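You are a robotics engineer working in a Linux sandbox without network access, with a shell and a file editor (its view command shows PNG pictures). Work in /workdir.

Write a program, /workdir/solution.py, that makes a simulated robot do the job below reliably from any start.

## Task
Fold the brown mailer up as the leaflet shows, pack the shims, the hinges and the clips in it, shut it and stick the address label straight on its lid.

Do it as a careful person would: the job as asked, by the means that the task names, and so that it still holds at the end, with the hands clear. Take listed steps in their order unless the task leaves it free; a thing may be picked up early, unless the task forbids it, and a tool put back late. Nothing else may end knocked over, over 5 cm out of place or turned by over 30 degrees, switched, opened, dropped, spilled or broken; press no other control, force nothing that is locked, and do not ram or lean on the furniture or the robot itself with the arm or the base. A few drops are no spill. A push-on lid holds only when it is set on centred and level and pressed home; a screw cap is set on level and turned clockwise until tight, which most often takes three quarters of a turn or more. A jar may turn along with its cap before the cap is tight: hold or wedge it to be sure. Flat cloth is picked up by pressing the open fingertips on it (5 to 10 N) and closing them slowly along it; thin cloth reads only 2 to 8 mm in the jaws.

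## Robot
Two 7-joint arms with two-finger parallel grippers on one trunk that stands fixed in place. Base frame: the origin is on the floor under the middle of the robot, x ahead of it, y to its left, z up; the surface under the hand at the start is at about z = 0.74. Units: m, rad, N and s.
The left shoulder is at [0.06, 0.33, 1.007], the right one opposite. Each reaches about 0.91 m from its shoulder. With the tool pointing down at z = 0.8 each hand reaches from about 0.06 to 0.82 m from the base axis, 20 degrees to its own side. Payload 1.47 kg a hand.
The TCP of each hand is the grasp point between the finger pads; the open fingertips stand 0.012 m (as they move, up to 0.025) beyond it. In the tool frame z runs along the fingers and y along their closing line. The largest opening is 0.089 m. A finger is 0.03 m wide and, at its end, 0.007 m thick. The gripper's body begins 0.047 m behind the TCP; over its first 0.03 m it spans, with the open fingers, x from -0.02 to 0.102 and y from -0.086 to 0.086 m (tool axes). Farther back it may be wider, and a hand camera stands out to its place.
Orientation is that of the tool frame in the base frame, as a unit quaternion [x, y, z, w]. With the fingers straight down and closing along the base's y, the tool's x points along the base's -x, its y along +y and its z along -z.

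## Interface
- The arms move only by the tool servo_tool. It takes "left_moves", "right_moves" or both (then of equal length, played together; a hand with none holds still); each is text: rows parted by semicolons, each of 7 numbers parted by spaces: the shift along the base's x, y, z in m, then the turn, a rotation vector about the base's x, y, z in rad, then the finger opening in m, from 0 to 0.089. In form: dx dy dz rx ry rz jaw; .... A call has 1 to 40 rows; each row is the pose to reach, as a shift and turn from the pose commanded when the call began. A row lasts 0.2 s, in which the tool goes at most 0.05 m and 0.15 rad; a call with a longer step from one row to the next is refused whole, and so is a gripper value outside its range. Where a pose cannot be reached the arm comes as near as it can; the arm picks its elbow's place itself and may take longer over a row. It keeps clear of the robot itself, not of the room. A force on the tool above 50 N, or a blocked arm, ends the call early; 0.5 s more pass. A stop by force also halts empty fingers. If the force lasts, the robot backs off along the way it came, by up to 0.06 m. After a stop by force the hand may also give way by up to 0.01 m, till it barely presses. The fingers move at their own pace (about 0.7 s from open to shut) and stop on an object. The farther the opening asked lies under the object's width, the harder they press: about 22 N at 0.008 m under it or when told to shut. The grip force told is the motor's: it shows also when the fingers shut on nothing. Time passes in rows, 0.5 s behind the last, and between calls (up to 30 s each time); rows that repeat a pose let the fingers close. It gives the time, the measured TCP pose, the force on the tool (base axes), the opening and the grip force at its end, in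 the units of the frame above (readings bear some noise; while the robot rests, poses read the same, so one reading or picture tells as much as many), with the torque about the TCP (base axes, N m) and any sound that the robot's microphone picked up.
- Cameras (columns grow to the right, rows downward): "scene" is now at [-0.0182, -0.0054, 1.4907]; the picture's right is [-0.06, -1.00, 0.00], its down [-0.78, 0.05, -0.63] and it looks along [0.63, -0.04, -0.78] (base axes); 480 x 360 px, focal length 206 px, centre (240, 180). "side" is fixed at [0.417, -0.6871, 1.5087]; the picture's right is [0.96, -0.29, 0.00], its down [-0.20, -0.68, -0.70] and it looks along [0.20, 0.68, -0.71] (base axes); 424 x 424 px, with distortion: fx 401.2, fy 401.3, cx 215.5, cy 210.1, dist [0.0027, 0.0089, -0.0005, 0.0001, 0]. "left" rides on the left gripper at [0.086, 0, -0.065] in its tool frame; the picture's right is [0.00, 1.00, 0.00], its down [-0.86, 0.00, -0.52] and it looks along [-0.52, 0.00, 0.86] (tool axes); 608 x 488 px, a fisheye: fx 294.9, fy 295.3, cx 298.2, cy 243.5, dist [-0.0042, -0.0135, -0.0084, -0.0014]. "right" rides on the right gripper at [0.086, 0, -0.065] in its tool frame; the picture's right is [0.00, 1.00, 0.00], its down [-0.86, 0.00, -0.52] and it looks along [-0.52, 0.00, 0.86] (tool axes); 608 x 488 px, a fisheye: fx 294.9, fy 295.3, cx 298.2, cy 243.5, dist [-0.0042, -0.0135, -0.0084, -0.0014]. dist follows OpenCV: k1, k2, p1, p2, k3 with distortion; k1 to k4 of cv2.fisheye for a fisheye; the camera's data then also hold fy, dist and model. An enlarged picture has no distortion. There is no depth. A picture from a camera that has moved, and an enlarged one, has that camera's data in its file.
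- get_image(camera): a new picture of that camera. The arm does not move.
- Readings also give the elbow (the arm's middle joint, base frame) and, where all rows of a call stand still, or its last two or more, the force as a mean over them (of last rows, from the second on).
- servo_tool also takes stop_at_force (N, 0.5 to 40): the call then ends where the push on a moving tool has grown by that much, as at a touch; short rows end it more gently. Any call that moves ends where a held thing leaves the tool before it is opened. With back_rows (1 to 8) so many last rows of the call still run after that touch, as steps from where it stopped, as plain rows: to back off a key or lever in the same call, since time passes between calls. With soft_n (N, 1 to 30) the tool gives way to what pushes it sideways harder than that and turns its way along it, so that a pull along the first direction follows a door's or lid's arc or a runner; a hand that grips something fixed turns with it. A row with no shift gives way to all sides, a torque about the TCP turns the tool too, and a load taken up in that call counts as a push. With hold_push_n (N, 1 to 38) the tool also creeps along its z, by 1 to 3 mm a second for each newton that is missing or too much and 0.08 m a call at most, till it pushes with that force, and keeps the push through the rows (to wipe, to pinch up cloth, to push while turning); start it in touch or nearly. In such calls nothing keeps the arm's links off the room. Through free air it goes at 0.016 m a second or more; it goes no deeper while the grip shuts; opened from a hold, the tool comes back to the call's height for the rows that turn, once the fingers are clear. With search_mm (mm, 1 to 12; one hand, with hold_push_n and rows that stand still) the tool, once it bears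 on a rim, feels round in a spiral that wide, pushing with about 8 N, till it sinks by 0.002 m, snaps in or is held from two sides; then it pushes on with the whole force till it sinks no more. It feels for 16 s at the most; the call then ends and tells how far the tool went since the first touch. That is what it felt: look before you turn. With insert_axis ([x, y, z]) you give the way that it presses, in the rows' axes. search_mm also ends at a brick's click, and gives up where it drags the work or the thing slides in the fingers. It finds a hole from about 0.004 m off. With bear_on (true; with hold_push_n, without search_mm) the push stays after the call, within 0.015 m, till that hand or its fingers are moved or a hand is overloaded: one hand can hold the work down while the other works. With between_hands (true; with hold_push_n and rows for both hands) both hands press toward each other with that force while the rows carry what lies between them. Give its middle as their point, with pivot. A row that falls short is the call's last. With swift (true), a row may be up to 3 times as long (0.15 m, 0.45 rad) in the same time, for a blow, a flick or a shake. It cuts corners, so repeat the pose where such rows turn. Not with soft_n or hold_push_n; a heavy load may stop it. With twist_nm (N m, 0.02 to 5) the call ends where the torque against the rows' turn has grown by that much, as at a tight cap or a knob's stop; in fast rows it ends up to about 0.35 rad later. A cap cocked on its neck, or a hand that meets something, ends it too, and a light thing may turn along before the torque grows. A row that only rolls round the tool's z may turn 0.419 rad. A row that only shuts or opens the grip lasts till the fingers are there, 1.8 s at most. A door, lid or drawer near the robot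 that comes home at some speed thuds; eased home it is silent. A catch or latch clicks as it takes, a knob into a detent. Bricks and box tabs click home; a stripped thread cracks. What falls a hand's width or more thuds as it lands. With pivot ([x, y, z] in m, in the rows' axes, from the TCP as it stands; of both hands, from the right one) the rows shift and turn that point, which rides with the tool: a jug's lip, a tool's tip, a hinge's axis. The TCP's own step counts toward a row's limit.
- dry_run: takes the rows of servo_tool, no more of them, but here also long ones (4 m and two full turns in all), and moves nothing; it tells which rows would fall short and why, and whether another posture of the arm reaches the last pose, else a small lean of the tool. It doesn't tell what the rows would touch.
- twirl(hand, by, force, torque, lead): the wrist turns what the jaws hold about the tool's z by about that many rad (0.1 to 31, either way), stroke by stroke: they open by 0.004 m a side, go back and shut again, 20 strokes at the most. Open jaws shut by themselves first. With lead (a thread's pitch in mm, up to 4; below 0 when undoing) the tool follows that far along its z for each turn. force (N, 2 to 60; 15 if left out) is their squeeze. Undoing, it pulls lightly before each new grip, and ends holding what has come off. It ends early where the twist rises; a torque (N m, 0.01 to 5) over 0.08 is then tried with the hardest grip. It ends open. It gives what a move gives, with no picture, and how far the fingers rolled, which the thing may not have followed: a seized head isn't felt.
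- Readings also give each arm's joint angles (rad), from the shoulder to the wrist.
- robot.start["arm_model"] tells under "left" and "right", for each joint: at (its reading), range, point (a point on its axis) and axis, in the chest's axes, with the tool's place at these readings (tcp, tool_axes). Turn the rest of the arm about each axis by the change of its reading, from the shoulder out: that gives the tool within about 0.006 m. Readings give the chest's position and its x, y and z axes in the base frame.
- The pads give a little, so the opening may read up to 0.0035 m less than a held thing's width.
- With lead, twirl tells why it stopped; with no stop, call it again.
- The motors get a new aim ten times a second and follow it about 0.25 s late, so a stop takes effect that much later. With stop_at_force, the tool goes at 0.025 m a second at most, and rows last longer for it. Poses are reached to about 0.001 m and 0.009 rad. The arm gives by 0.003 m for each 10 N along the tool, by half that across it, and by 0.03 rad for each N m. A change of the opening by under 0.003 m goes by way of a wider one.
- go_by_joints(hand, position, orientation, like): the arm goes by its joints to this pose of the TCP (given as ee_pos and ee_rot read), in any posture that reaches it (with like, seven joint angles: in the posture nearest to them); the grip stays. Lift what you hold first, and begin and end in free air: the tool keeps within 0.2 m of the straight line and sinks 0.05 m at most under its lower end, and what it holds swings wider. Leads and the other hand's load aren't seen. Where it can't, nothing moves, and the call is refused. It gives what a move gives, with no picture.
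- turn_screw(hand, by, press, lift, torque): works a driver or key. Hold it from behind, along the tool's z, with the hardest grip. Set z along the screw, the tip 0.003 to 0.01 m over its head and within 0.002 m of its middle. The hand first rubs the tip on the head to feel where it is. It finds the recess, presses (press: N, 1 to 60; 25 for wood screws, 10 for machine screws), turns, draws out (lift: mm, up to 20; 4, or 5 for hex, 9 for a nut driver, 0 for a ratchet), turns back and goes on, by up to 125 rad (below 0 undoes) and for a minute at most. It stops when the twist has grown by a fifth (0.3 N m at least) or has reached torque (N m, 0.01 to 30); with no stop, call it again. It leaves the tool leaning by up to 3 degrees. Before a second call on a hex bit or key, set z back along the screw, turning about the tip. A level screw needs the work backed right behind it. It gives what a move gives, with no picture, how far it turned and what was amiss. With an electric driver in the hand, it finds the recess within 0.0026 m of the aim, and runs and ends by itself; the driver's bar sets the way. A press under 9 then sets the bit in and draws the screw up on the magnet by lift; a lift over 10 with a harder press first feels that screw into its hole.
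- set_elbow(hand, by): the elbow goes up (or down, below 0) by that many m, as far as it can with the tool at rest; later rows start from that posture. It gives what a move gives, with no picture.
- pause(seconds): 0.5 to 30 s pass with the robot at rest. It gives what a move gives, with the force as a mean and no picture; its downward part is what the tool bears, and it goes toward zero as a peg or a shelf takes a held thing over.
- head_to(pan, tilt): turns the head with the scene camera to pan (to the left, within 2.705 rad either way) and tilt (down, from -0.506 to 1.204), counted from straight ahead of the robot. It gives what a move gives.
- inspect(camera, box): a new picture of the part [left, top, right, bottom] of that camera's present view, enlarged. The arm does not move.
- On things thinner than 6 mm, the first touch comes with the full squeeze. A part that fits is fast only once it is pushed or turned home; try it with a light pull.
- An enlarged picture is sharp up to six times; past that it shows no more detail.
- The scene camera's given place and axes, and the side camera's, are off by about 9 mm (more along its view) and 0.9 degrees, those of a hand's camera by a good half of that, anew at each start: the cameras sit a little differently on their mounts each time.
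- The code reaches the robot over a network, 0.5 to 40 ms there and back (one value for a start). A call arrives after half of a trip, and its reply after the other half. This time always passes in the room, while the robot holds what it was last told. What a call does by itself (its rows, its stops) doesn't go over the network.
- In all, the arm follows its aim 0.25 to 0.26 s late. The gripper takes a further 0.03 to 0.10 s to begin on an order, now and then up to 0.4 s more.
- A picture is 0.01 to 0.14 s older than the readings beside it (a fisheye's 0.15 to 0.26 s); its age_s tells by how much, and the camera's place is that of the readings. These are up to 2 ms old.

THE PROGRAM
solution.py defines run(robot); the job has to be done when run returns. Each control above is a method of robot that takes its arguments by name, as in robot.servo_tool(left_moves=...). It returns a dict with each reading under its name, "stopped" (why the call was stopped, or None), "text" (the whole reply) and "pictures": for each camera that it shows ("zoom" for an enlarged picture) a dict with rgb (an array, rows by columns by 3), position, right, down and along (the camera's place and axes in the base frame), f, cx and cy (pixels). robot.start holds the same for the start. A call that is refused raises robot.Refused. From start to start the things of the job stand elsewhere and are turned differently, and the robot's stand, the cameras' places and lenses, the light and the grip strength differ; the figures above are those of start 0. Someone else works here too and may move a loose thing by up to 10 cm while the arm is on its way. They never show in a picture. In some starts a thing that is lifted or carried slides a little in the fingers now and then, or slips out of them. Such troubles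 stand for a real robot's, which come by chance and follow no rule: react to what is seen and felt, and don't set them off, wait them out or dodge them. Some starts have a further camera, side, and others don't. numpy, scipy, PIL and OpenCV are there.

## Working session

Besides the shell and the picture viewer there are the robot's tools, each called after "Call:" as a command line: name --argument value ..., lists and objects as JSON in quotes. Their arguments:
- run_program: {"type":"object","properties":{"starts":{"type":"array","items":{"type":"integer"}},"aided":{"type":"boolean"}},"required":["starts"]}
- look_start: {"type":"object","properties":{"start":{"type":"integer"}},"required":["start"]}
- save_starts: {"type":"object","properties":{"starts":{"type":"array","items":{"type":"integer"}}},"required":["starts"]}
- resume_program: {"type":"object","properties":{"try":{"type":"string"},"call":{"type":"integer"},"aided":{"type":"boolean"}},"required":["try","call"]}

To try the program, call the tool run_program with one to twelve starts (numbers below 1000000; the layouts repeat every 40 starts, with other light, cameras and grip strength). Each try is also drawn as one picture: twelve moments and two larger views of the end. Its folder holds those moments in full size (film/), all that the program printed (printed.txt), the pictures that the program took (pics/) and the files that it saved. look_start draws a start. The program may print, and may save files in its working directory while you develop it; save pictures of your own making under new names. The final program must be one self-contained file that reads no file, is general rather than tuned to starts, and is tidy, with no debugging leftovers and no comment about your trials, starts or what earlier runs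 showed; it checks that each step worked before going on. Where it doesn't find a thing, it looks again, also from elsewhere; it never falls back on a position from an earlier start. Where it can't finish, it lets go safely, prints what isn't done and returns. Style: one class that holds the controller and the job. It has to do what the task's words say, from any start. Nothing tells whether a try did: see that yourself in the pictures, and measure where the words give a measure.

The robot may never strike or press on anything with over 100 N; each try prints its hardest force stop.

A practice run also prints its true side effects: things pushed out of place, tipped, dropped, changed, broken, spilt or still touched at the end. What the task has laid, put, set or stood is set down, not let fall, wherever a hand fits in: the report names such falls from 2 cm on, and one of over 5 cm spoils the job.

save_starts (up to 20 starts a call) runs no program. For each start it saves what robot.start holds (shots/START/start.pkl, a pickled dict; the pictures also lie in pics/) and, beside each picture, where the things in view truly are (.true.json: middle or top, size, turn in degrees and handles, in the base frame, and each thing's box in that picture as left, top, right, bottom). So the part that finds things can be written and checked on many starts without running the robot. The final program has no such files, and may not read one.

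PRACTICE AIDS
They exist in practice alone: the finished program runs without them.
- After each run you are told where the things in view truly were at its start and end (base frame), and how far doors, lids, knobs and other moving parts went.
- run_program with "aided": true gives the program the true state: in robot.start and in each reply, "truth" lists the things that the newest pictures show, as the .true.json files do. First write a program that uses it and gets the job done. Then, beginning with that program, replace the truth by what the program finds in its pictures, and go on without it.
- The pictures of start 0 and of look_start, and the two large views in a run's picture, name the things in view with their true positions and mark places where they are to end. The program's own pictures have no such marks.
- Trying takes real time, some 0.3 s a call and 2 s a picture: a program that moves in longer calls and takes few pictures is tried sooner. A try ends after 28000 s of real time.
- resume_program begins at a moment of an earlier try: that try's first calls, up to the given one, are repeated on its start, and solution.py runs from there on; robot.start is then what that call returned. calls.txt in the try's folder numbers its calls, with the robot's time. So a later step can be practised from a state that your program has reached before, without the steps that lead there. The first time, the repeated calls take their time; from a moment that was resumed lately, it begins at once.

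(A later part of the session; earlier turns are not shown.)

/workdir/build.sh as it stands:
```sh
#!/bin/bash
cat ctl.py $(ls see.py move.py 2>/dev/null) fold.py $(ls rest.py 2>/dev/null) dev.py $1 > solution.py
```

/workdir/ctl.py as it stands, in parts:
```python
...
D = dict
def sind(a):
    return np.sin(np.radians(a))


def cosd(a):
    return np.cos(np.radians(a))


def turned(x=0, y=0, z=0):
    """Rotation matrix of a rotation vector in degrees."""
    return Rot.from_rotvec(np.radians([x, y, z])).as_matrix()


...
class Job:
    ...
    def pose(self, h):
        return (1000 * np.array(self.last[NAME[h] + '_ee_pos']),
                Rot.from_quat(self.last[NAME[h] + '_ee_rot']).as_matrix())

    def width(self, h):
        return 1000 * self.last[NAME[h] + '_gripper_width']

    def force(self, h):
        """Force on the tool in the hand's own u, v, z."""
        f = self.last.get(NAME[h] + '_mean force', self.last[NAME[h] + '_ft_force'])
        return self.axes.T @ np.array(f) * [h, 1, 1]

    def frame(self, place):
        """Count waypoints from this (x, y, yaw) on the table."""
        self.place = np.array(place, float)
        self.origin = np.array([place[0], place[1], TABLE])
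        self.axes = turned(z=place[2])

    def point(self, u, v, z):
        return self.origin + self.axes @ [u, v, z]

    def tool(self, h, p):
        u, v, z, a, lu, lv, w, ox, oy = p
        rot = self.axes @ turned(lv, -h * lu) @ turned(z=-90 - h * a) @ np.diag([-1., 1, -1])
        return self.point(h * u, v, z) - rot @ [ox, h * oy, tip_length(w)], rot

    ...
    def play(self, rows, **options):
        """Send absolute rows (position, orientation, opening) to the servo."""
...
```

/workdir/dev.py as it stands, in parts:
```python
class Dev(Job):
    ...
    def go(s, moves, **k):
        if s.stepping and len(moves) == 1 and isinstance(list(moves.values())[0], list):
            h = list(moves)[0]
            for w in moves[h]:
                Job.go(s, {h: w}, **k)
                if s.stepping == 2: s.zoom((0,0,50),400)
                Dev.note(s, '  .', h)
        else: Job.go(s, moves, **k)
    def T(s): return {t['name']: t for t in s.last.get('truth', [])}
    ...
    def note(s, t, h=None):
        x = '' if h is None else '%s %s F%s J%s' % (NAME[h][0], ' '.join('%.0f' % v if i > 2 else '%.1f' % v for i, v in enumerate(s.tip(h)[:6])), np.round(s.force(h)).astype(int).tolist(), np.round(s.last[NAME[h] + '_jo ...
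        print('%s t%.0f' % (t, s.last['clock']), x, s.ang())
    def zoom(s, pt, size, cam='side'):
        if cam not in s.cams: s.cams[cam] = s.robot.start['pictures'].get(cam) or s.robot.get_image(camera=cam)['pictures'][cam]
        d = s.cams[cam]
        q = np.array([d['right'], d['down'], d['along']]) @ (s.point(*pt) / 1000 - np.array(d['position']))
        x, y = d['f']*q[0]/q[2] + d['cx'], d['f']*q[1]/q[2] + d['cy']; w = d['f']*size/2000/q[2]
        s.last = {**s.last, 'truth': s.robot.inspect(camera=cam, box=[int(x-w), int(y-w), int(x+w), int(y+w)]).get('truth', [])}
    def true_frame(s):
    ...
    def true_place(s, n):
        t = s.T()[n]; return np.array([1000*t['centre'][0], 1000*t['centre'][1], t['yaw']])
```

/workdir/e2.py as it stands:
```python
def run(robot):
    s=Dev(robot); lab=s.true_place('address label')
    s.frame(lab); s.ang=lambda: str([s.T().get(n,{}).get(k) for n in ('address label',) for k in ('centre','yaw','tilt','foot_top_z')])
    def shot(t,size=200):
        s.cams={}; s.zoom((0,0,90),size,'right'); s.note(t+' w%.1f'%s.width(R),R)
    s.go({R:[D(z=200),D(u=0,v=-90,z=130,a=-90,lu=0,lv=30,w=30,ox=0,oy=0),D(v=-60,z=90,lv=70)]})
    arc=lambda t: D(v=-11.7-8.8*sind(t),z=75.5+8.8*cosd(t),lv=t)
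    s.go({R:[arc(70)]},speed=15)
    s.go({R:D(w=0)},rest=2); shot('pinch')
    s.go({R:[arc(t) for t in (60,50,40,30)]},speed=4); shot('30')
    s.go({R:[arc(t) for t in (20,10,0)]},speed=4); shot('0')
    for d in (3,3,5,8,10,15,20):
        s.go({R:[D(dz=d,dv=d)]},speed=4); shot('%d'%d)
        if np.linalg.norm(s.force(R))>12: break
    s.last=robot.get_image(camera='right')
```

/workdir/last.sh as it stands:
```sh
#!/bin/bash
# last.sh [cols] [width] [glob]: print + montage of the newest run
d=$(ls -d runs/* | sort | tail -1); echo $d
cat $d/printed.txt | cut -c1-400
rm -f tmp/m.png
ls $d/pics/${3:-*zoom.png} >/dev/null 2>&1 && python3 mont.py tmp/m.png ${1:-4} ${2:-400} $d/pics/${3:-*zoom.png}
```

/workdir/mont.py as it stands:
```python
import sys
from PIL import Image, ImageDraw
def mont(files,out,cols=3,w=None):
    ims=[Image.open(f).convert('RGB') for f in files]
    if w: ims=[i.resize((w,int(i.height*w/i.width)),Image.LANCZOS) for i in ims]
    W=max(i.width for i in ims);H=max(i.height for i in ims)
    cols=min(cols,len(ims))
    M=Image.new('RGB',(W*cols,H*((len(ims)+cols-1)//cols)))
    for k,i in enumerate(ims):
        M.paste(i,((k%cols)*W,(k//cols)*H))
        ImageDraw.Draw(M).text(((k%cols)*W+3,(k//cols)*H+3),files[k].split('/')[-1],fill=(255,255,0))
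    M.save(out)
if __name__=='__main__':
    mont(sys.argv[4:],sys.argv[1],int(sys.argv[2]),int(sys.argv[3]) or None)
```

View /workdir/tmp/m.png

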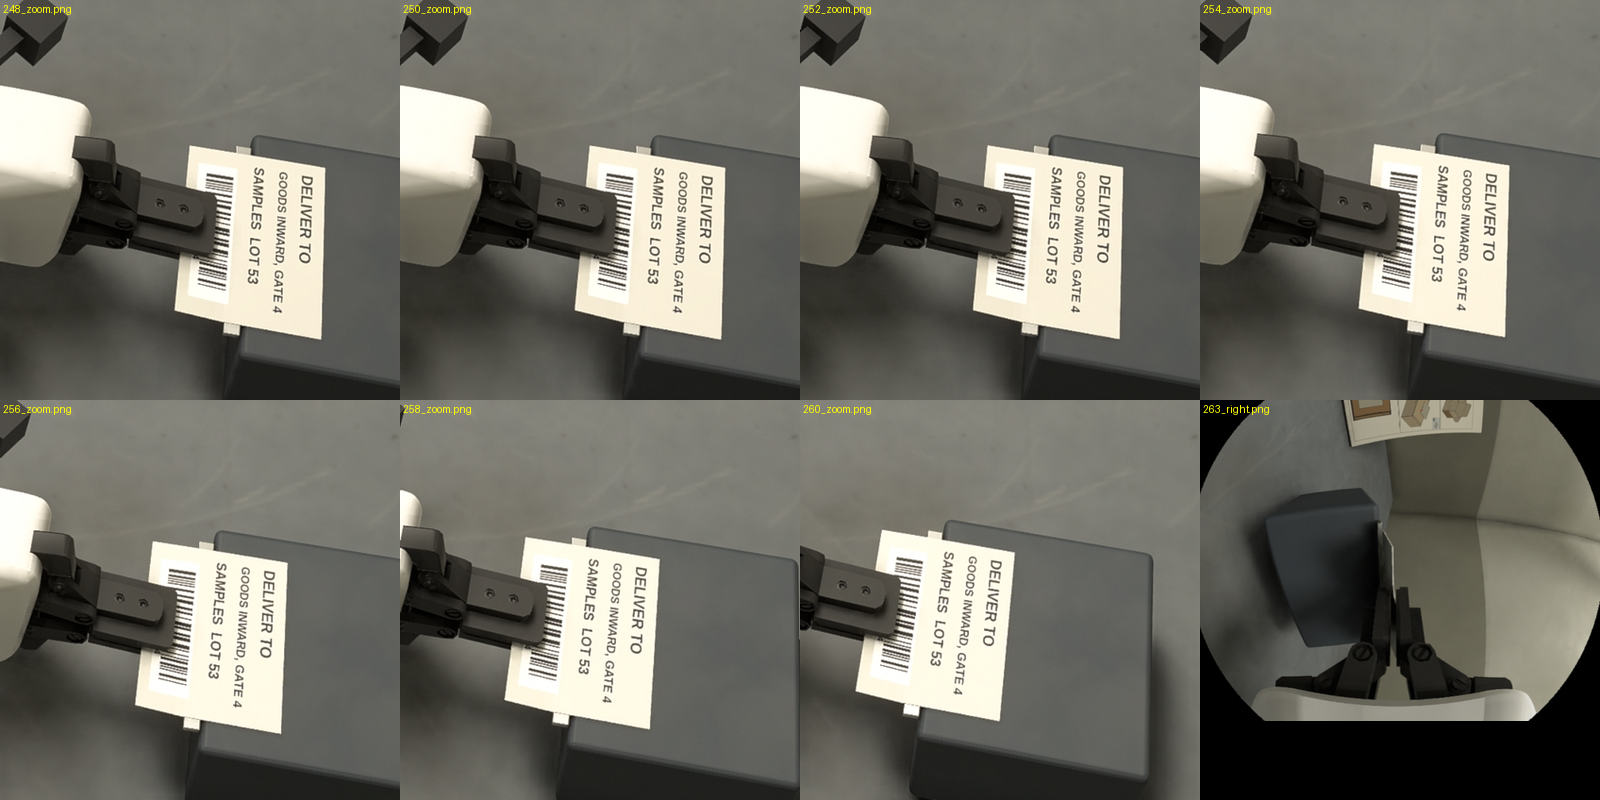

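```bash
cd /workdir && python3 - <<'EOF'
s=open('dev.py').read()
s=s.replace("box=[int(x-w), int(y-w), int(x+w), int(y+w)]","box=np.clip([x-w, y-w, x+w, y+w], 0, list(d['rgb'].shape[1::-1])*2).astype(int).tolist()")
open('dev.py','w').write(s)
EOF
sed -i "s/s.zoom((0,0,90),size,'right')/s.zoom((0,0,90),140,'right')/" e2.py; ./build.sh e2.py
```

```text
(no output)
```

Call:
resume_program --try "062_start0" --call 195 --aided true

```text
start 0: the program crashed; ended at 373 s after 15 calls; force stops 0; side effects: parcel label is still touched; picture: runs/067_start0/film.png
truly, at the start (base frame, m): brown mailer middle [0.518, -0.03, 0.741], turned -86.0 degrees; shims middle [0.638, 0.327, 0.748], turned 102.0 degrees; brown mailer inside top [0.522, -0.029, 0.743], turned -86.0 degrees; hinges middle [0.754, 0.154, 0.748], turned -61.0 degrees; clips middle [0.505, 0.257, 0.748], turned -161.0 degrees; address label middle [0.646, -0.402, 0.815], turned -117.0 degrees; brown mailer left inner wall middle [0.501, 0.182, 0.741], turned to 0.0 degrees (shut 90.0, open 0.0); brown mailer left wall top middle [0.504, 0.144, 0.741], turned to 0.0 degrees (shut 90.0, open 0.0); brown mailer left outer wall middle [0.507, 0.104, 0.741], turned to -0.0 degrees (shut 90.0, open 0.0); brown mailer left front ear middle [0.419, 0.083, 0.741], turned to -0.0 degrees (shut 90.0, open 0.0); brown mailer right front ear middle [0.437, -0.156, 0.741], turned to -0.0 degrees (shut 90.0, open 0.0); brown mailer left back ear middle [0.598, 0.096, 0.741], turned to 0.0 degrees (shut 90.0, open 0.0); brown mailer right outer wall middle [0.528, -0.164, 0.741], turned to -0.0 degrees (shut 90.0, open 0.0); brown mailer right wall top middle [0.531, -0.203, 0.741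], turned to 0.0 degrees (shut 90.0, open 0.0); brown mailer front wall middle [0.427, -0.037, 0.741], turned to 0.0 degrees (shut 90.0, open 0.0); brown mailer right inner wall middle [0.534, -0.242, 0.741], turned to 0.0 degrees (shut 90.0, open 0.0)
truly, at the end (base frame, m): brown mailer middle [0.499, 0.028, 0.741], turned -95.0 degrees; brown mailer inside top [0.503, 0.028, 0.743], turned -95.0 degrees; address label middle [0.646, -0.407, 0.827], turned -117.0 degrees; label feeder middle [0.689, -0.424, 0.777], turned -117.0 degrees; brown mailer left wall top middle [0.508, 0.123, 0.814], turned to 82.3 degrees (shut 90.0, open 0.0); brown mailer left front ear middle [0.475, 0.126, 0.778], turned to 89.5 degrees (shut 90.0, open 0.0); brown mailer left outer wall middle [0.508, 0.126, 0.778], turned to 89.6 degrees (shut 90.0, open 0.0); brown mailer left inner wall middle [0.507, 0.119, 0.779], turned to 97.1 degrees (shut 90.0, open 0.0); brown mailer left lid wing middle [0.512, 0.115, 0.785], turned to 89.2 degrees (shut 90.0, open 0.0); brown mailer front wall middle [0.441, 0.034, 0.777], turned to 85.9 degrees (shut 90.0, open 0.0); brown mailer tuck flap middle [0.448, 0.033, 0.776], turned to 85.4 degrees (shut 90.0, open 0.0); brown mailer lid middle [0.502, 0.028, 0.811], turned to 93.9 degrees (shut 90.0, open 0.0); brown mailer right wall top middle [0.49, -0.067, 0.813], turned to 91.5 degrees (shut 90.0, open 0.0); brown mailer right outer wall middle [0.489, -0.07, 0.778], turned to 89.6 degrees (shut 90.0, open 0.0); brown mailer back wall middle [0.555, 0.023, 0.778], turned to 88.6 degrees (shut 90.0, open 0.0); leaflet middle [0.961, -0.182, 0.873], turned -96.0 degrees
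truly, parts that move: brown mailer left inner wall turns from 90 (shut) to 0 (open) degrees: 0 at the start, 0 to 97.1 on the way, 97.1 at the end; brown mailer left wall top turns from 90 (shut) to 0 (open) degrees: 0 at the start, 0 to 82.3 on the way, 82.3 at the end; brown mailer left outer wall turns from 90 (shut) to 0 (open) degrees: -0 at the start, -0 to 89.6 on the way, 89.6 at the end; brown mailer left front ear turns from 90 (shut) to 0 (open) degrees: -0 at the start, -0 to 89.5 on the way, 89.5 at the end; brown mailer right front ear turns from 90 (shut) to 0 (open) degrees: -0 at the start, -0 to 89.5 on the way, 89.5 at the end; brown mailer left back ear turns from 90 (shut) to 0 (open) degrees: 0 at the start, 0 to 0 on the way, 0 at the end; brown mailer right outer wall turns from 90 (shut) to 0 (open) degrees: -0 at the start, -0 to 89.6 on the way, 89.6 at the end; brown mailer right wall top turns from 90 (shut) to 0 (open) degrees: 0 at the start, 0 to 91.5 on the way, 91.5 at the end
pinch w0.4 t367 r -0.4 -20.4 78.7 -90 0 70 F[0, -2, 1] J[-2.5, 0.7, 1.6] [[0.646, -0.402, 0.819], -117.0, 0, [0.815, 0.824]]
30 w0.4 t369 r -0.6 -16.4 84.2 -90 -0 30 F[-1, -2, 1] J[-2.3, -0.6, 1.3] [[0.646, -0.404, 0.826], -117.0, 0, [0.815, 0.836]]
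0 w0.4 t371 r -0.3 -12.3 85.5 -90 0 3 F[-2, 0, 0] J[-2.2, -1.5, 1.7] [[0.646, -0.407, 0.827], -117.0, 0, [0.815, 0.839]]
3 w0.4 t372 r -0.2 -12.1 85.5 -90 0 3 F[-3, -2, -4] J[-2.1, -1.6, 1.7] [[0.646, -0.407, 0.827], -117.0, 0, [0.815, 0.839]]
   ! ['right hand out of reach, approached as far as the arm can: row 1 (row 1: the arm is stretched; short by 0.004 m and 0.0 rad)']  ['right hand out of reach, approached as far as the arm can: row 1 (row 1: the arm is stretched; short by 0.004 m and 0.0 rad)']
Traceback (most recent call last):
  File "solution.py", line 524, in run
    s.go({R:[D(dz=d,dv=d)]},speed=4); shot('%d'%d)
    ~~~~^^^^^^^^^^^^^^^^^^^^^^^^^^^^
  File "solution.py", line 477, in go
    else: Job.go(s, moves, **k)
          ~~~~~~^^^^^^^^^^^^^^^
  File "solution.py", line 135, in go
    return self.play({h: r + r[-1:] * rest for h, r in rows.items()}, **options)
           ~~~~~~~~~^^^^^^^^^^^^^^^^^^^^^^^^^^^^^^^^^^^^^^^^^^^^^^^^^^^^^^^^^^^^
  File "solution.py", line 170, in play
    raise Trouble('a move was cut short: ' + (why or short[0]))
<run_path>.Trouble: a move was cut short: right hand out of reach, approached as far as the arm can: row 1 (row 1: the arm is stretched; short by 0.004 m and 0.0 rad)
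```

```bash
cd /workdir
cat > e2.py <<'EOF'
def run(robot):
    s=Dev(robot); lab=s.true_place('address label')
    s.frame(lab); s.ang=lambda: str([s.T().get(n,{}).get(k) for n in ('address label',) for k in ('centre','yaw','tilt','foot_top_z')])
    def shot(t,size=200):
        s.cams={}; s.zoom((0,0,90),140,'right'); s.note(t+' w%.1f'%s.width(R),R)
    def at(rise,lean,w=0):
        return D(v=-11.7-23.3*cosd(rise)+14*sind(lean),z=75.5+23.3*sind(rise)-14*cosd(lean),lv=lean,w=w,oy=-w/2)
    s.go({R:[D(z=200),D(u=0,v=-60,z=130,a=-90,lu=0,lv=35,w=50,ox=0,oy=-25),D(at(0,35,50),dv=-8,dz=-4)]})
    s.go({R:[at(0,35,50)]},speed=4); shot('touch')
    s.go({R:[at(b,35,50*(1-b/55)) for b in (11,22,33,44,55)]},speed=4,rest=2); shot('pinch')
    s.go({R:[at(90-t,t) for t in (25,15,5)]},speed=4); shot('0')
    for d in (3,3,5,8,10,15,20):
        s.go({R:[D(dz=d,dv=d*0.3)]},speed=4); shot('%d'%d)
        if np.linalg.norm(s.force(R))>14: break
EOF
./build.sh e2.py
```

```text
(no output)
```

Call:
resume_program --try "062_start0" --call 195 --aided true

```text
start 0: the program ran to its end; ended at 372 s after 19 calls; force stops 0; side effects: parcel label is still touched; picture: runs/068_start0/film.png
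truly, at the start (base frame, m): brown mailer middle [0.518, -0.03, 0.741], turned -86.0 degrees; shims middle [0.638, 0.327, 0.748], turned 102.0 degrees; brown mailer inside top [0.522, -0.029, 0.743], turned -86.0 degrees; hinges middle [0.754, 0.154, 0.748], turned -61.0 degrees; clips middle [0.505, 0.257, 0.748], turned -161.0 degrees; address label middle [0.646, -0.402, 0.815], turned -117.0 degrees; brown mailer left inner wall middle [0.501, 0.182, 0.741], turned to 0.0 degrees (shut 90.0, open 0.0); brown mailer left wall top middle [0.504, 0.144, 0.741], turned to 0.0 degrees (shut 90.0, open 0.0); brown mailer left outer wall middle [0.507, 0.104, 0.741], turned to -0.0 degrees (shut 90.0, open 0.0); brown mailer left front ear middle [0.419, 0.083, 0.741], turned to -0.0 degrees (shut 90.0, open 0.0); brown mailer right front ear middle [0.437, -0.156, 0.741], turned to -0.0 degrees (shut 90.0, open 0.0); brown mailer left back ear middle [0.598, 0.096, 0.741], turned to 0.0 degrees (shut 90.0, open 0.0); brown mailer right outer wall middle [0.528, -0.164, 0.741], turned to -0.0 degrees (shut 90.0, open 0.0); brown mailer right wall top middle [0.531, -0.203, 0.741], turned to 0.0 degrees (shut 90.0, open 0.0); brown mailer front wall middle [0.427, -0.037, 0.741], turned to 0.0 degrees (shut 90.0, open 0.0); brown mailer right inner wall middle [0.534, -0.242, 0.741], turned to 0.0 degrees (shut 90.0, open 0.0)
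truly, at the end (base frame, m): brown mailer middle [0.499, 0.028, 0.741], turned -95.0 degrees; brown mailer inside top [0.503, 0.028, 0.743], turned -95.0 degrees; address label middle [0.646, -0.402, 0.827], turned -117.0 degrees; label feeder middle [0.689, -0.424, 0.777], turned -117.0 degrees; brown mailer left wall top middle [0.508, 0.123, 0.814], turned to 82.3 degrees (shut 90.0, open 0.0); brown mailer left front ear middle [0.475, 0.126, 0.778], turned to 89.5 degrees (shut 90.0, open 0.0); brown mailer left outer wall middle [0.508, 0.126, 0.778], turned to 89.6 degrees (shut 90.0, open 0.0); brown mailer left inner wall middle [0.507, 0.119, 0.779], turned to 97.1 degrees (shut 90.0, open 0.0); brown mailer left lid wing middle [0.512, 0.115, 0.785], turned to 89.2 degrees (shut 90.0, open 0.0); brown mailer front wall middle [0.441, 0.034, 0.777], turned to 85.9 degrees (shut 90.0, open 0.0); brown mailer tuck flap middle [0.448, 0.033, 0.776], turned to 85.4 degrees (shut 90.0, open 0.0); brown mailer lid middle [0.502, 0.028, 0.811], turned to 93.9 degrees (shut 90.0, open 0.0); brown mailer right wall top middle [0.49, -0.067, 0.813], turned to 91.5 degrees (shut 90.0, open 0.0); brown mailer right outer wall middle [0.489, -0.07, 0.778], turned to 89.6 degrees (shut 90.0, open 0.0); brown mailer back wall middle [0.555, 0.023, 0.778], turned to 88.6 degrees (shut 90.0, open 0.0); leaflet middle [0.961, -0.182, 0.873], turned -96.0 degrees
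truly, parts that move: brown mailer left inner wall turns from 90 (shut) to 0 (open) degrees: 0 at the start, 0 to 97.1 on the way, 97.1 at the end; brown mailer left wall top turns from 90 (shut) to 0 (open) degrees: 0 at the start, 0 to 82.3 on the way, 82.3 at the end; brown mailer left outer wall turns from 90 (shut) to 0 (open) degrees: -0 at the start, -0 to 89.6 on the way, 89.6 at the end; brown mailer left front ear turns from 90 (shut) to 0 (open) degrees: -0 at the start, -0 to 89.5 on the way, 89.5 at the end; brown mailer right front ear turns from 90 (shut) to 0 (open) degrees: -0 at the start, -0 to 89.5 on the way, 89.5 at the end; brown mailer left back ear turns from 90 (shut) to 0 (open) degrees: 0 at the start, 0 to 0 on the way, 0 at the end; brown mailer right outer wall turns from 90 (shut) to 0 (open) degrees: -0 at the start, -0 to 89.6 on the way, 89.6 at the end; brown mailer right wall top turns from 90 (shut) to 0 (open) degrees: 0 at the start, 0 to 91.5 on the way, 91.5 at the end
touch w50.1 t365 r -0.9 -27.2 63.7 -90 -0 35 F[0, 0, 0] J[-0.3, -0.0, -0.8] [[0.646, -0.402, 0.815], -117.0, 0, [0.815, 0.816]]
pinch w0.2 t368 r -0.2 -17.0 83.2 -90 0 35 F[0, 2, 1] J[-0.3, -0.0, -0.8] [[0.646, -0.402, 0.825], -117.0, 0, [0.814, 0.835]]
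0 w0.2 t369 r -0.4 -12.7 85.4 -90 -0 5 F[1, 3, 3] J[0.1, 0.8, -1.3] [[0.646, -0.402, 0.827], -117.0, 0, [0.814, 0.839]]
3 w0.2 t370 r -0.3 -12.6 85.3 -90 -0 5 F[-1, 5, -3] J[0.1, 0.8, -1.3] [[0.646, -0.402, 0.827], -117.0, 0, [0.814, 0.839]]
3 w0.2 t371 r -0.3 -12.6 85.4 -90 -0 5 F[-2, 5, -6] J[0.1, 0.8, -1.3] [[0.646, -0.402, 0.827], -117.0, 0, [0.814, 0.839]]
5 w0.2 t372 r -0.1 -12.9 85.5 -90 -0 4 F[-2, 6, -13] J[0.1, 0.8, -1.3] [[0.646, -0.402, 0.827], -117.0, 0, [0.815, 0.839]]
```

```bash
cd /workdir && ./last.sh 5 320 >/dev/null
```

```text
(no output)
```

View /workdir/tmp/m.png

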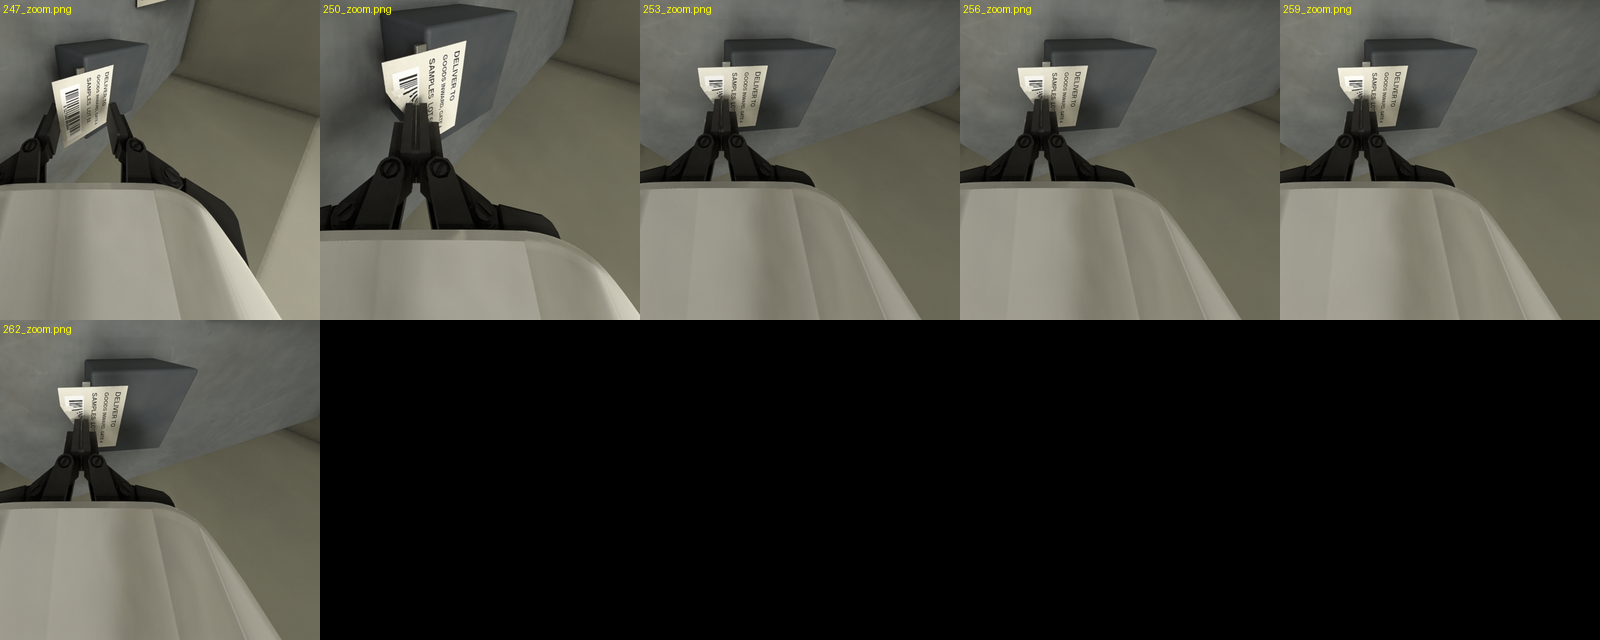

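```bash
cd /workdir && python3 - <<'EOF'
from PIL import Image
import glob
M=Image.new('RGB',(1500,1000))
fs=sorted(glob.glob('runs/067_start0/pics/*zoom.png'))[:3]+sorted(glob.glob('runs/068_start0/pics/*zoom.png'))[0:3]
for k,f in enumerate(fs):
    im=Image.open(f).convert('RGB'); s=im.width/320
    M.paste(im.crop([int(x*s) for x in (20,20,180,180)]).resize((500,500),Image.LANCZOS),((k%3)*500,(k//3)*500))
M.save('tmp/a.png')
EOF
```

```text
(no output)
```

View /workdir/tmp/a.png

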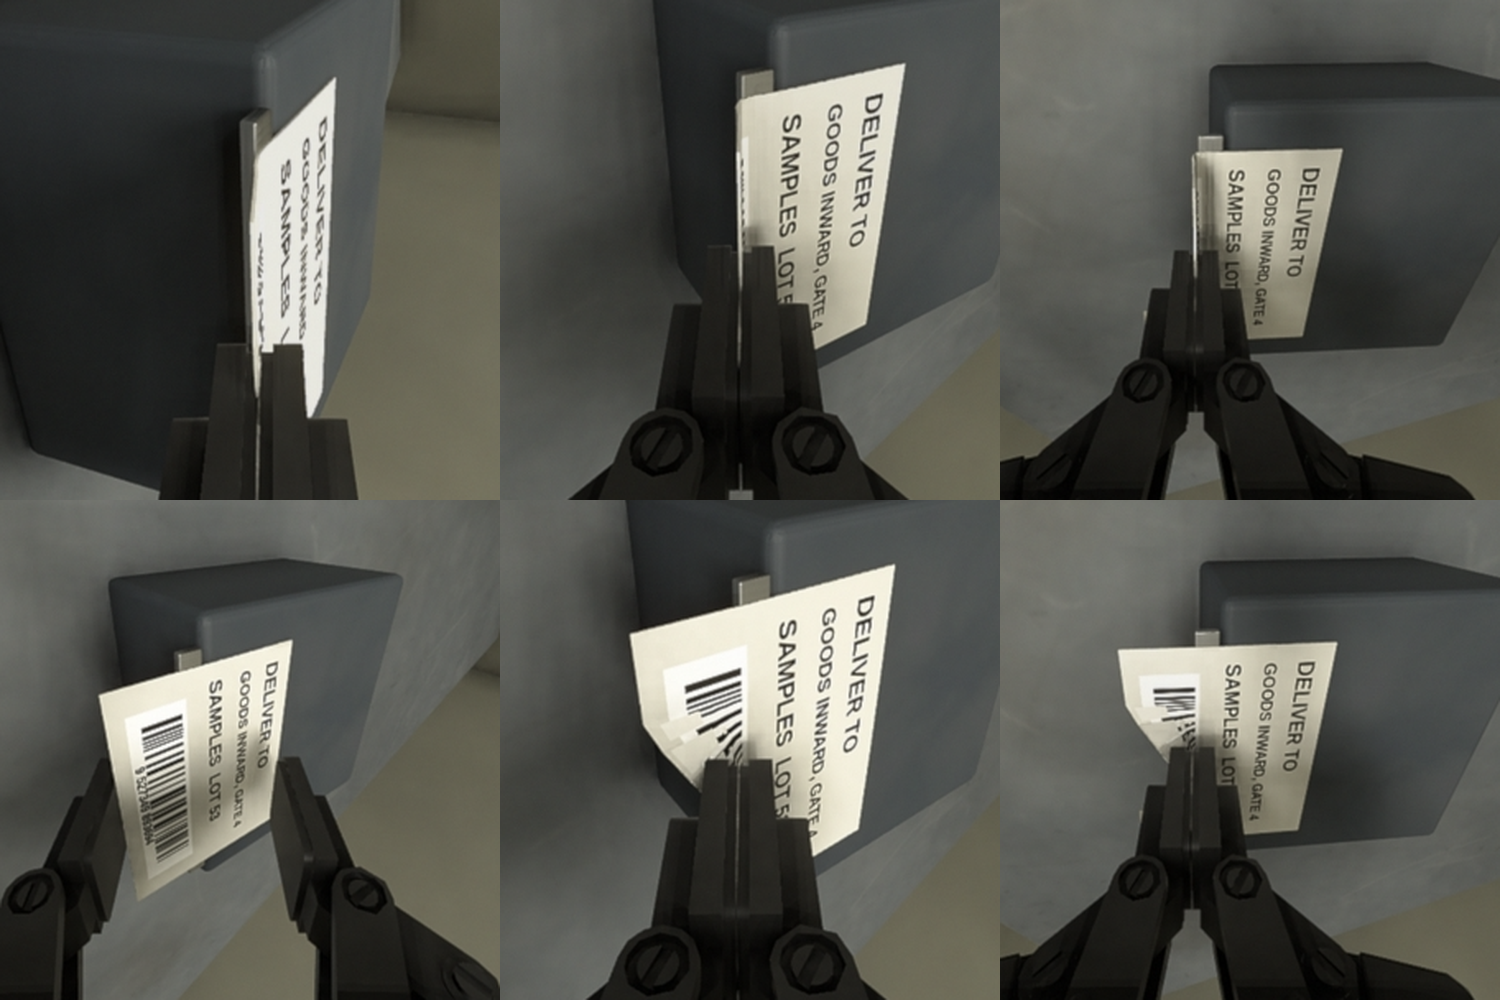

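```bash
cd /workdir
cat > e2.py <<'EOF'
def run(robot):
    s=Dev(robot); lab=s.true_place('address label')
    s.frame(lab); s.ang=lambda: str([s.T().get(n,{}).get(k) for n in ('address label',) for k in ('centre','yaw','tilt','foot_top_z')])
    def shot(t,size=200):
        s.zoom((0,0,90),160,'side'); s.note(t+' w%.1f'%s.width(R),R)
    arc=lambda t: D(v=-11.7-8.8*sind(t),z=75.5+8.8*cosd(t),lv=t)
    s.go({R:[D(z=200),D(u=0,v=-60,z=150,a=-90,lu=0,lv=0,w=30,ox=0,oy=0)]})
    p,r=s.tool(R,[0,-70,110,-90,0,70,30,0,0]); j=list(s.last['right_joint angles']); j[5]=-0.7; j[4]=0
    s.last=robot.go_by_joints(hand='right',position=(p/1000).tolist(),orientation=Rot.from_matrix(r).as_quat().tolist(),like=j); s.cmd[R]=s.pose(R); s.note('j',R)
    s.go({R:[D(v=-60,z=92),arc(70)]},speed=15)
    s.go({R:D(w=0)},rest=2); shot('pinch')
    s.go({R:[arc(t) for t in (60,50,40,30,20,10)]},speed=4); shot('10')
    for d in (3,3,3,3,5,8,10,15,20):
        s.go({R:[D(dz=d,dv=d*0.5)]},speed=2,rest=2); shot('%d'%d)
        if np.linalg.norm(s.force(R))>16: break
EOF
./build.sh e2.py
```

```text
(no output)
```

Call:
resume_program --try "062_start0" --call 195 --aided true

```text
start 0: the program ran to its end; ended at 389 s after 26 calls; force stops 0; side effects: parcel label feed tipped; parcel label is still touched; picture: runs/069_start0/film.png
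truly, at the start (base frame, m): brown mailer middle [0.518, -0.03, 0.741], turned -86.0 degrees; shims middle [0.638, 0.327, 0.748], turned 102.0 degrees; brown mailer inside top [0.522, -0.029, 0.743], turned -86.0 degrees; hinges middle [0.754, 0.154, 0.748], turned -61.0 degrees; clips middle [0.505, 0.257, 0.748], turned -161.0 degrees; address label middle [0.646, -0.402, 0.815], turned -117.0 degrees; brown mailer left inner wall middle [0.501, 0.182, 0.741], turned to 0.0 degrees (shut 90.0, open 0.0); brown mailer left wall top middle [0.504, 0.144, 0.741], turned to 0.0 degrees (shut 90.0, open 0.0); brown mailer left outer wall middle [0.507, 0.104, 0.741], turned to -0.0 degrees (shut 90.0, open 0.0); brown mailer left front ear middle [0.419, 0.083, 0.741], turned to -0.0 degrees (shut 90.0, open 0.0); brown mailer right front ear middle [0.437, -0.156, 0.741], turned to -0.0 degrees (shut 90.0, open 0.0); brown mailer left back ear middle [0.598, 0.096, 0.741], turned to 0.0 degrees (shut 90.0, open 0.0); brown mailer right outer wall middle [0.528, -0.164, 0.741], turned to -0.0 degrees (shut 90.0, open 0.0); brown mailer right wall top middle [0.531, -0.203, 0.741], turned to 0.0 degrees (shut 90.0, open 0.0); brown mailer front wall middle [0.427, -0.037, 0.741], turned to 0.0 degrees (shut 90.0, open 0.0); brown mailer right inner wall middle [0.534, -0.242, 0.741], turned to 0.0 degrees (shut 90.0, open 0.0)
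truly, at the end (base frame, m): brown mailer middle [0.499, 0.028, 0.741], turned -95.0 degrees; brown mailer inside top [0.503, 0.028, 0.743], turned -95.0 degrees; address label middle [0.674, -0.417, 0.872], turned -117.0 degrees; label feeder middle [0.68, -0.42, 0.808], turned -117.0 degrees; brown mailer left wall top middle [0.508, 0.123, 0.814], turned to 82.3 degrees (shut 90.0, open 0.0); brown mailer left front ear middle [0.475, 0.126, 0.778], turned to 89.5 degrees (shut 90.0, open 0.0); brown mailer left outer wall middle [0.508, 0.126, 0.778], turned to 89.6 degrees (shut 90.0, open 0.0); brown mailer left inner wall middle [0.507, 0.119, 0.779], turned to 97.1 degrees (shut 90.0, open 0.0); brown mailer left lid wing middle [0.512, 0.115, 0.785], turned to 89.2 degrees (shut 90.0, open 0.0); brown mailer front wall middle [0.441, 0.034, 0.777], turned to 85.9 degrees (shut 90.0, open 0.0); brown mailer tuck flap middle [0.448, 0.033, 0.776], turned to 85.4 degrees (shut 90.0, open 0.0); brown mailer lid middle [0.502, 0.028, 0.811], turned to 93.9 degrees (shut 90.0, open 0.0); brown mailer back wall middle [0.555, 0.023, 0.778], turned to 88.6 degrees (shut 90.0, open 0.0); leaflet middle [0.961, -0.182, 0.873], turned -96.0 degrees; brown mailer right wall top middle [0.49, -0.067, 0.813], turned to 91.5 degrees (shut 90.0, open 0.0); brown mailer right outer wall middle [0.489, -0.07, 0.778], turned to 89.6 degrees (shut 90.0, open 0.0)
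truly, parts that move: brown mailer left inner wall turns from 90 (shut) to 0 (open) degrees: 0 at the start, 0 to 97.1 on the way, 97.1 at the end; brown mailer left wall top turns from 90 (shut) to 0 (open) degrees: 0 at the start, 0 to 82.3 on the way, 82.3 at the end; brown mailer left outer wall turns from 90 (shut) to 0 (open) degrees: -0 at the start, -0 to 89.6 on the way, 89.6 at the end; brown mailer left front ear turns from 90 (shut) to 0 (open) degrees: -0 at the start, -0 to 89.5 on the way, 89.5 at the end; brown mailer right front ear turns from 90 (shut) to 0 (open) degrees: -0 at the start, -0 to 89.5 on the way, 89.5 at the end; brown mailer left back ear turns from 90 (shut) to 0 (open) degrees: 0 at the start, 0 to 0 on the way, 0 at the end; brown mailer right outer wall turns from 90 (shut) to 0 (open) degrees: -0 at the start, -0 to 89.6 on the way, 89.6 at the end; brown mailer right wall top turns from 90 (shut) to 0 (open) degrees: 0 at the start, 0 to 91.5 on the way, 91.5 at the end
j t366 r 0.1 -70.2 109.8 -90 -0 70 F[0, 0, 1] J[0.6, -0.9, -1.0] [[0.646, -0.402, 0.815], -117.0, 0, [0.815, 0.816]]
pinch w0.5 t369 r -0.5 -20.1 78.8 -90 0 70 F[0, -1, 0] J[0.5, -0.9, -0.9] [[0.646, -0.402, 0.819], -117.0, 0, [0.815, 0.824]]
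10 w0.5 t372 r -0.7 -13.2 85.0 -90 -0 10 F[-1, -2, 3] J[0.2, 0.7, -1.4] [[0.647, -0.406, 0.827], -117.0, 0, [0.815, 0.839]]
3 w0.5 t374 r -0.7 -13.1 85.1 -90 -0 10 F[-2, -2, -3] J[0.2, 0.7, -1.4] [[0.647, -0.406, 0.827], -117.0, 0, [0.815, 0.839]]
3 w0.5 t375 r -0.6 -12.9 85.2 -90 -0 10 F[-2, -4, -6] J[0.2, 0.7, -1.4] [[0.647, -0.406, 0.827], -117.0, 0, [0.815, 0.839]]
3 w0.5 t376 r -0.5 -11.6 87.1 -90 -0 10 F[-2, -4, -7] J[0.2, 0.7, -1.4] [[0.648, -0.407, 0.829], -117.0, 1, [0.816, 0.841]]
3 w0.5 t378 r -0.4 -10.0 89.6 -90 -0 10 F[-2, -3, -7] J[0.2, 0.7, -1.4] [[0.649, -0.408, 0.83], -117.0, 2, [0.818, 0.843]]
5 w0.5 t379 r -0.2 -5.2 96.9 -90 -0 10 F[-2, -1, -9] J[0.2, 0.7, -1.4] [[0.654, -0.41, 0.836], -117.0, 6, [0.822, 0.85]]
8 w0.5 t381 r 0.3 0.8 104.1 -90 -0 10 F[-1, 4, -13] J[0.2, 0.7, -1.4] [[0.659, -0.413, 0.842], -117.0, 10, [0.826, 0.858]]
10 w0.5 t383 r 1.7 5.7 116.4 -90 0 10 F[-1, 4, -15] J[0.2, 0.8, -1.4] [[0.662, -0.416, 0.851], -117.0, 17, [0.833, 0.87]]
15 w0.5 t386 r 2.2 13.0 130.8 -90 0 10 F[0, 3, -16] J[0.2, 0.8, -1.3] [[0.668, -0.419, 0.862], -117.0, 26, [0.839, 0.884]]
20 w0.5 t389 r 1.4 21.2 148.8 -90 0 10 F[0, 2, -18] J[0.2, 0.9, -1.3] [[0.674, -0.417, 0.872], -117.0, 45, [0.844, 0.901]]
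```

```bash
cd /workdir && ./last.sh 4 400 >/dev/null
```

```text
(no output)
```

View /workdir/tmp/m.png

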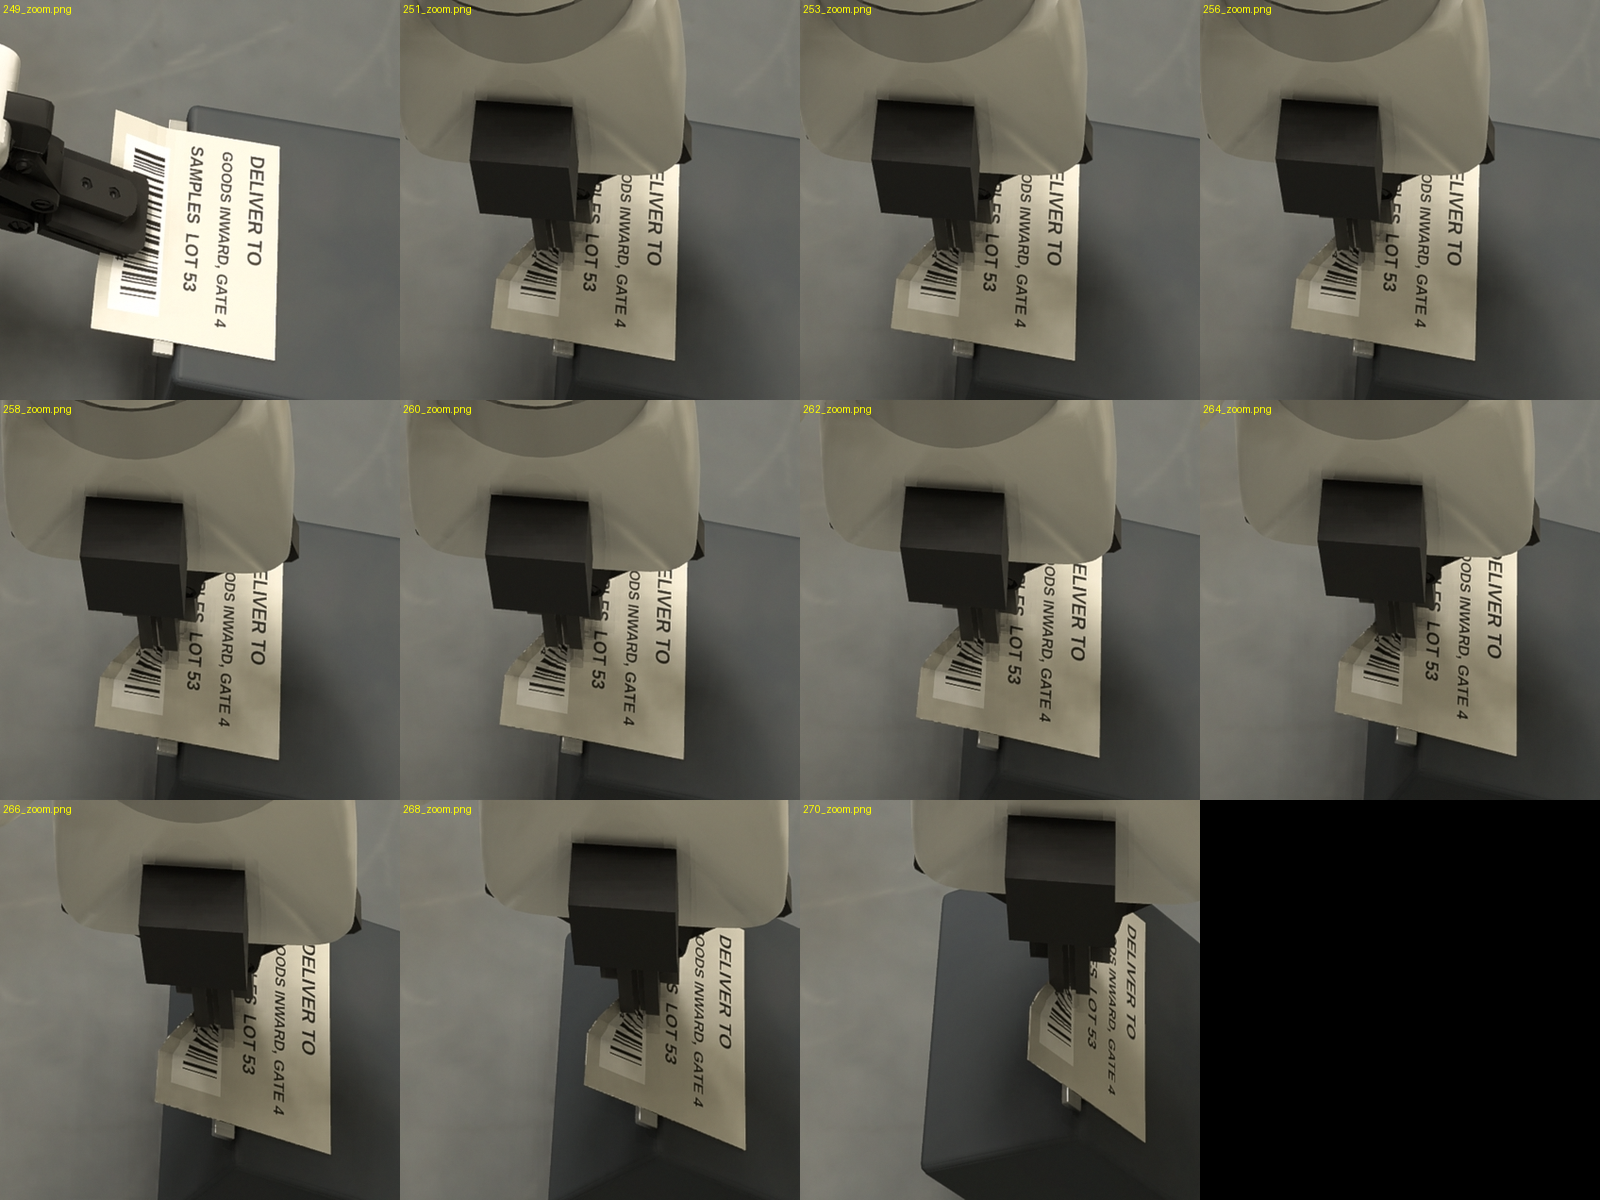

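```bash
cd /workdir
cat > e2.py <<'EOF'
def run(robot):
    s=Dev(robot); lab=s.true_place('address label')
    s.frame(lab); s.ang=lambda: str([s.T().get(n,{}).get(k) for n in ('address label',) for k in ('centre','yaw','tilt','foot_top_z')])
    def shot(t,size=200):
        s.zoom((0,0,90),160,'side'); s.note(t+' w%.1f M%s'%(s.width(R),s.last['right_moment']),R)
    s.go({R:[D(z=200),D(u=0,v=-60,z=150,a=-90,lu=0,lv=0,w=30,ox=0,oy=0)]})
    p,r=s.tool(R,[32,-70,95,-90,0,80,30,0,0]); j=list(s.last['right_joint angles']); j[5]=-0.7; j[4]=0
    s.last=robot.go_by_joints(hand='right',position=(p/1000).tolist(),orientation=Rot.from_matrix(r).as_quat().tolist(),like=j); s.cmd[R]=s.pose(R); s.note('j',R)
    s.go({R:[D(v=-60,z=84),D(v=-20,z=77)]},speed=15)
    s.go({R:D(w=0)},rest=2); shot('pinch')
    p,r=s.cmd[R]; c=s.point(15,0,75.5); ax=s.axes[:,1]
    for k,t in enumerate((6,12,20,30,40,50,60)):
        Q=turned(*(-t*ax))
        s.play({R:[(c+Q@(p-c),Q@r,0)]*3}); shot('%d'%t)
        if np.linalg.norm(s.force(R))>14: break
EOF
./build.sh e2.py
```

```text
(no output)
```

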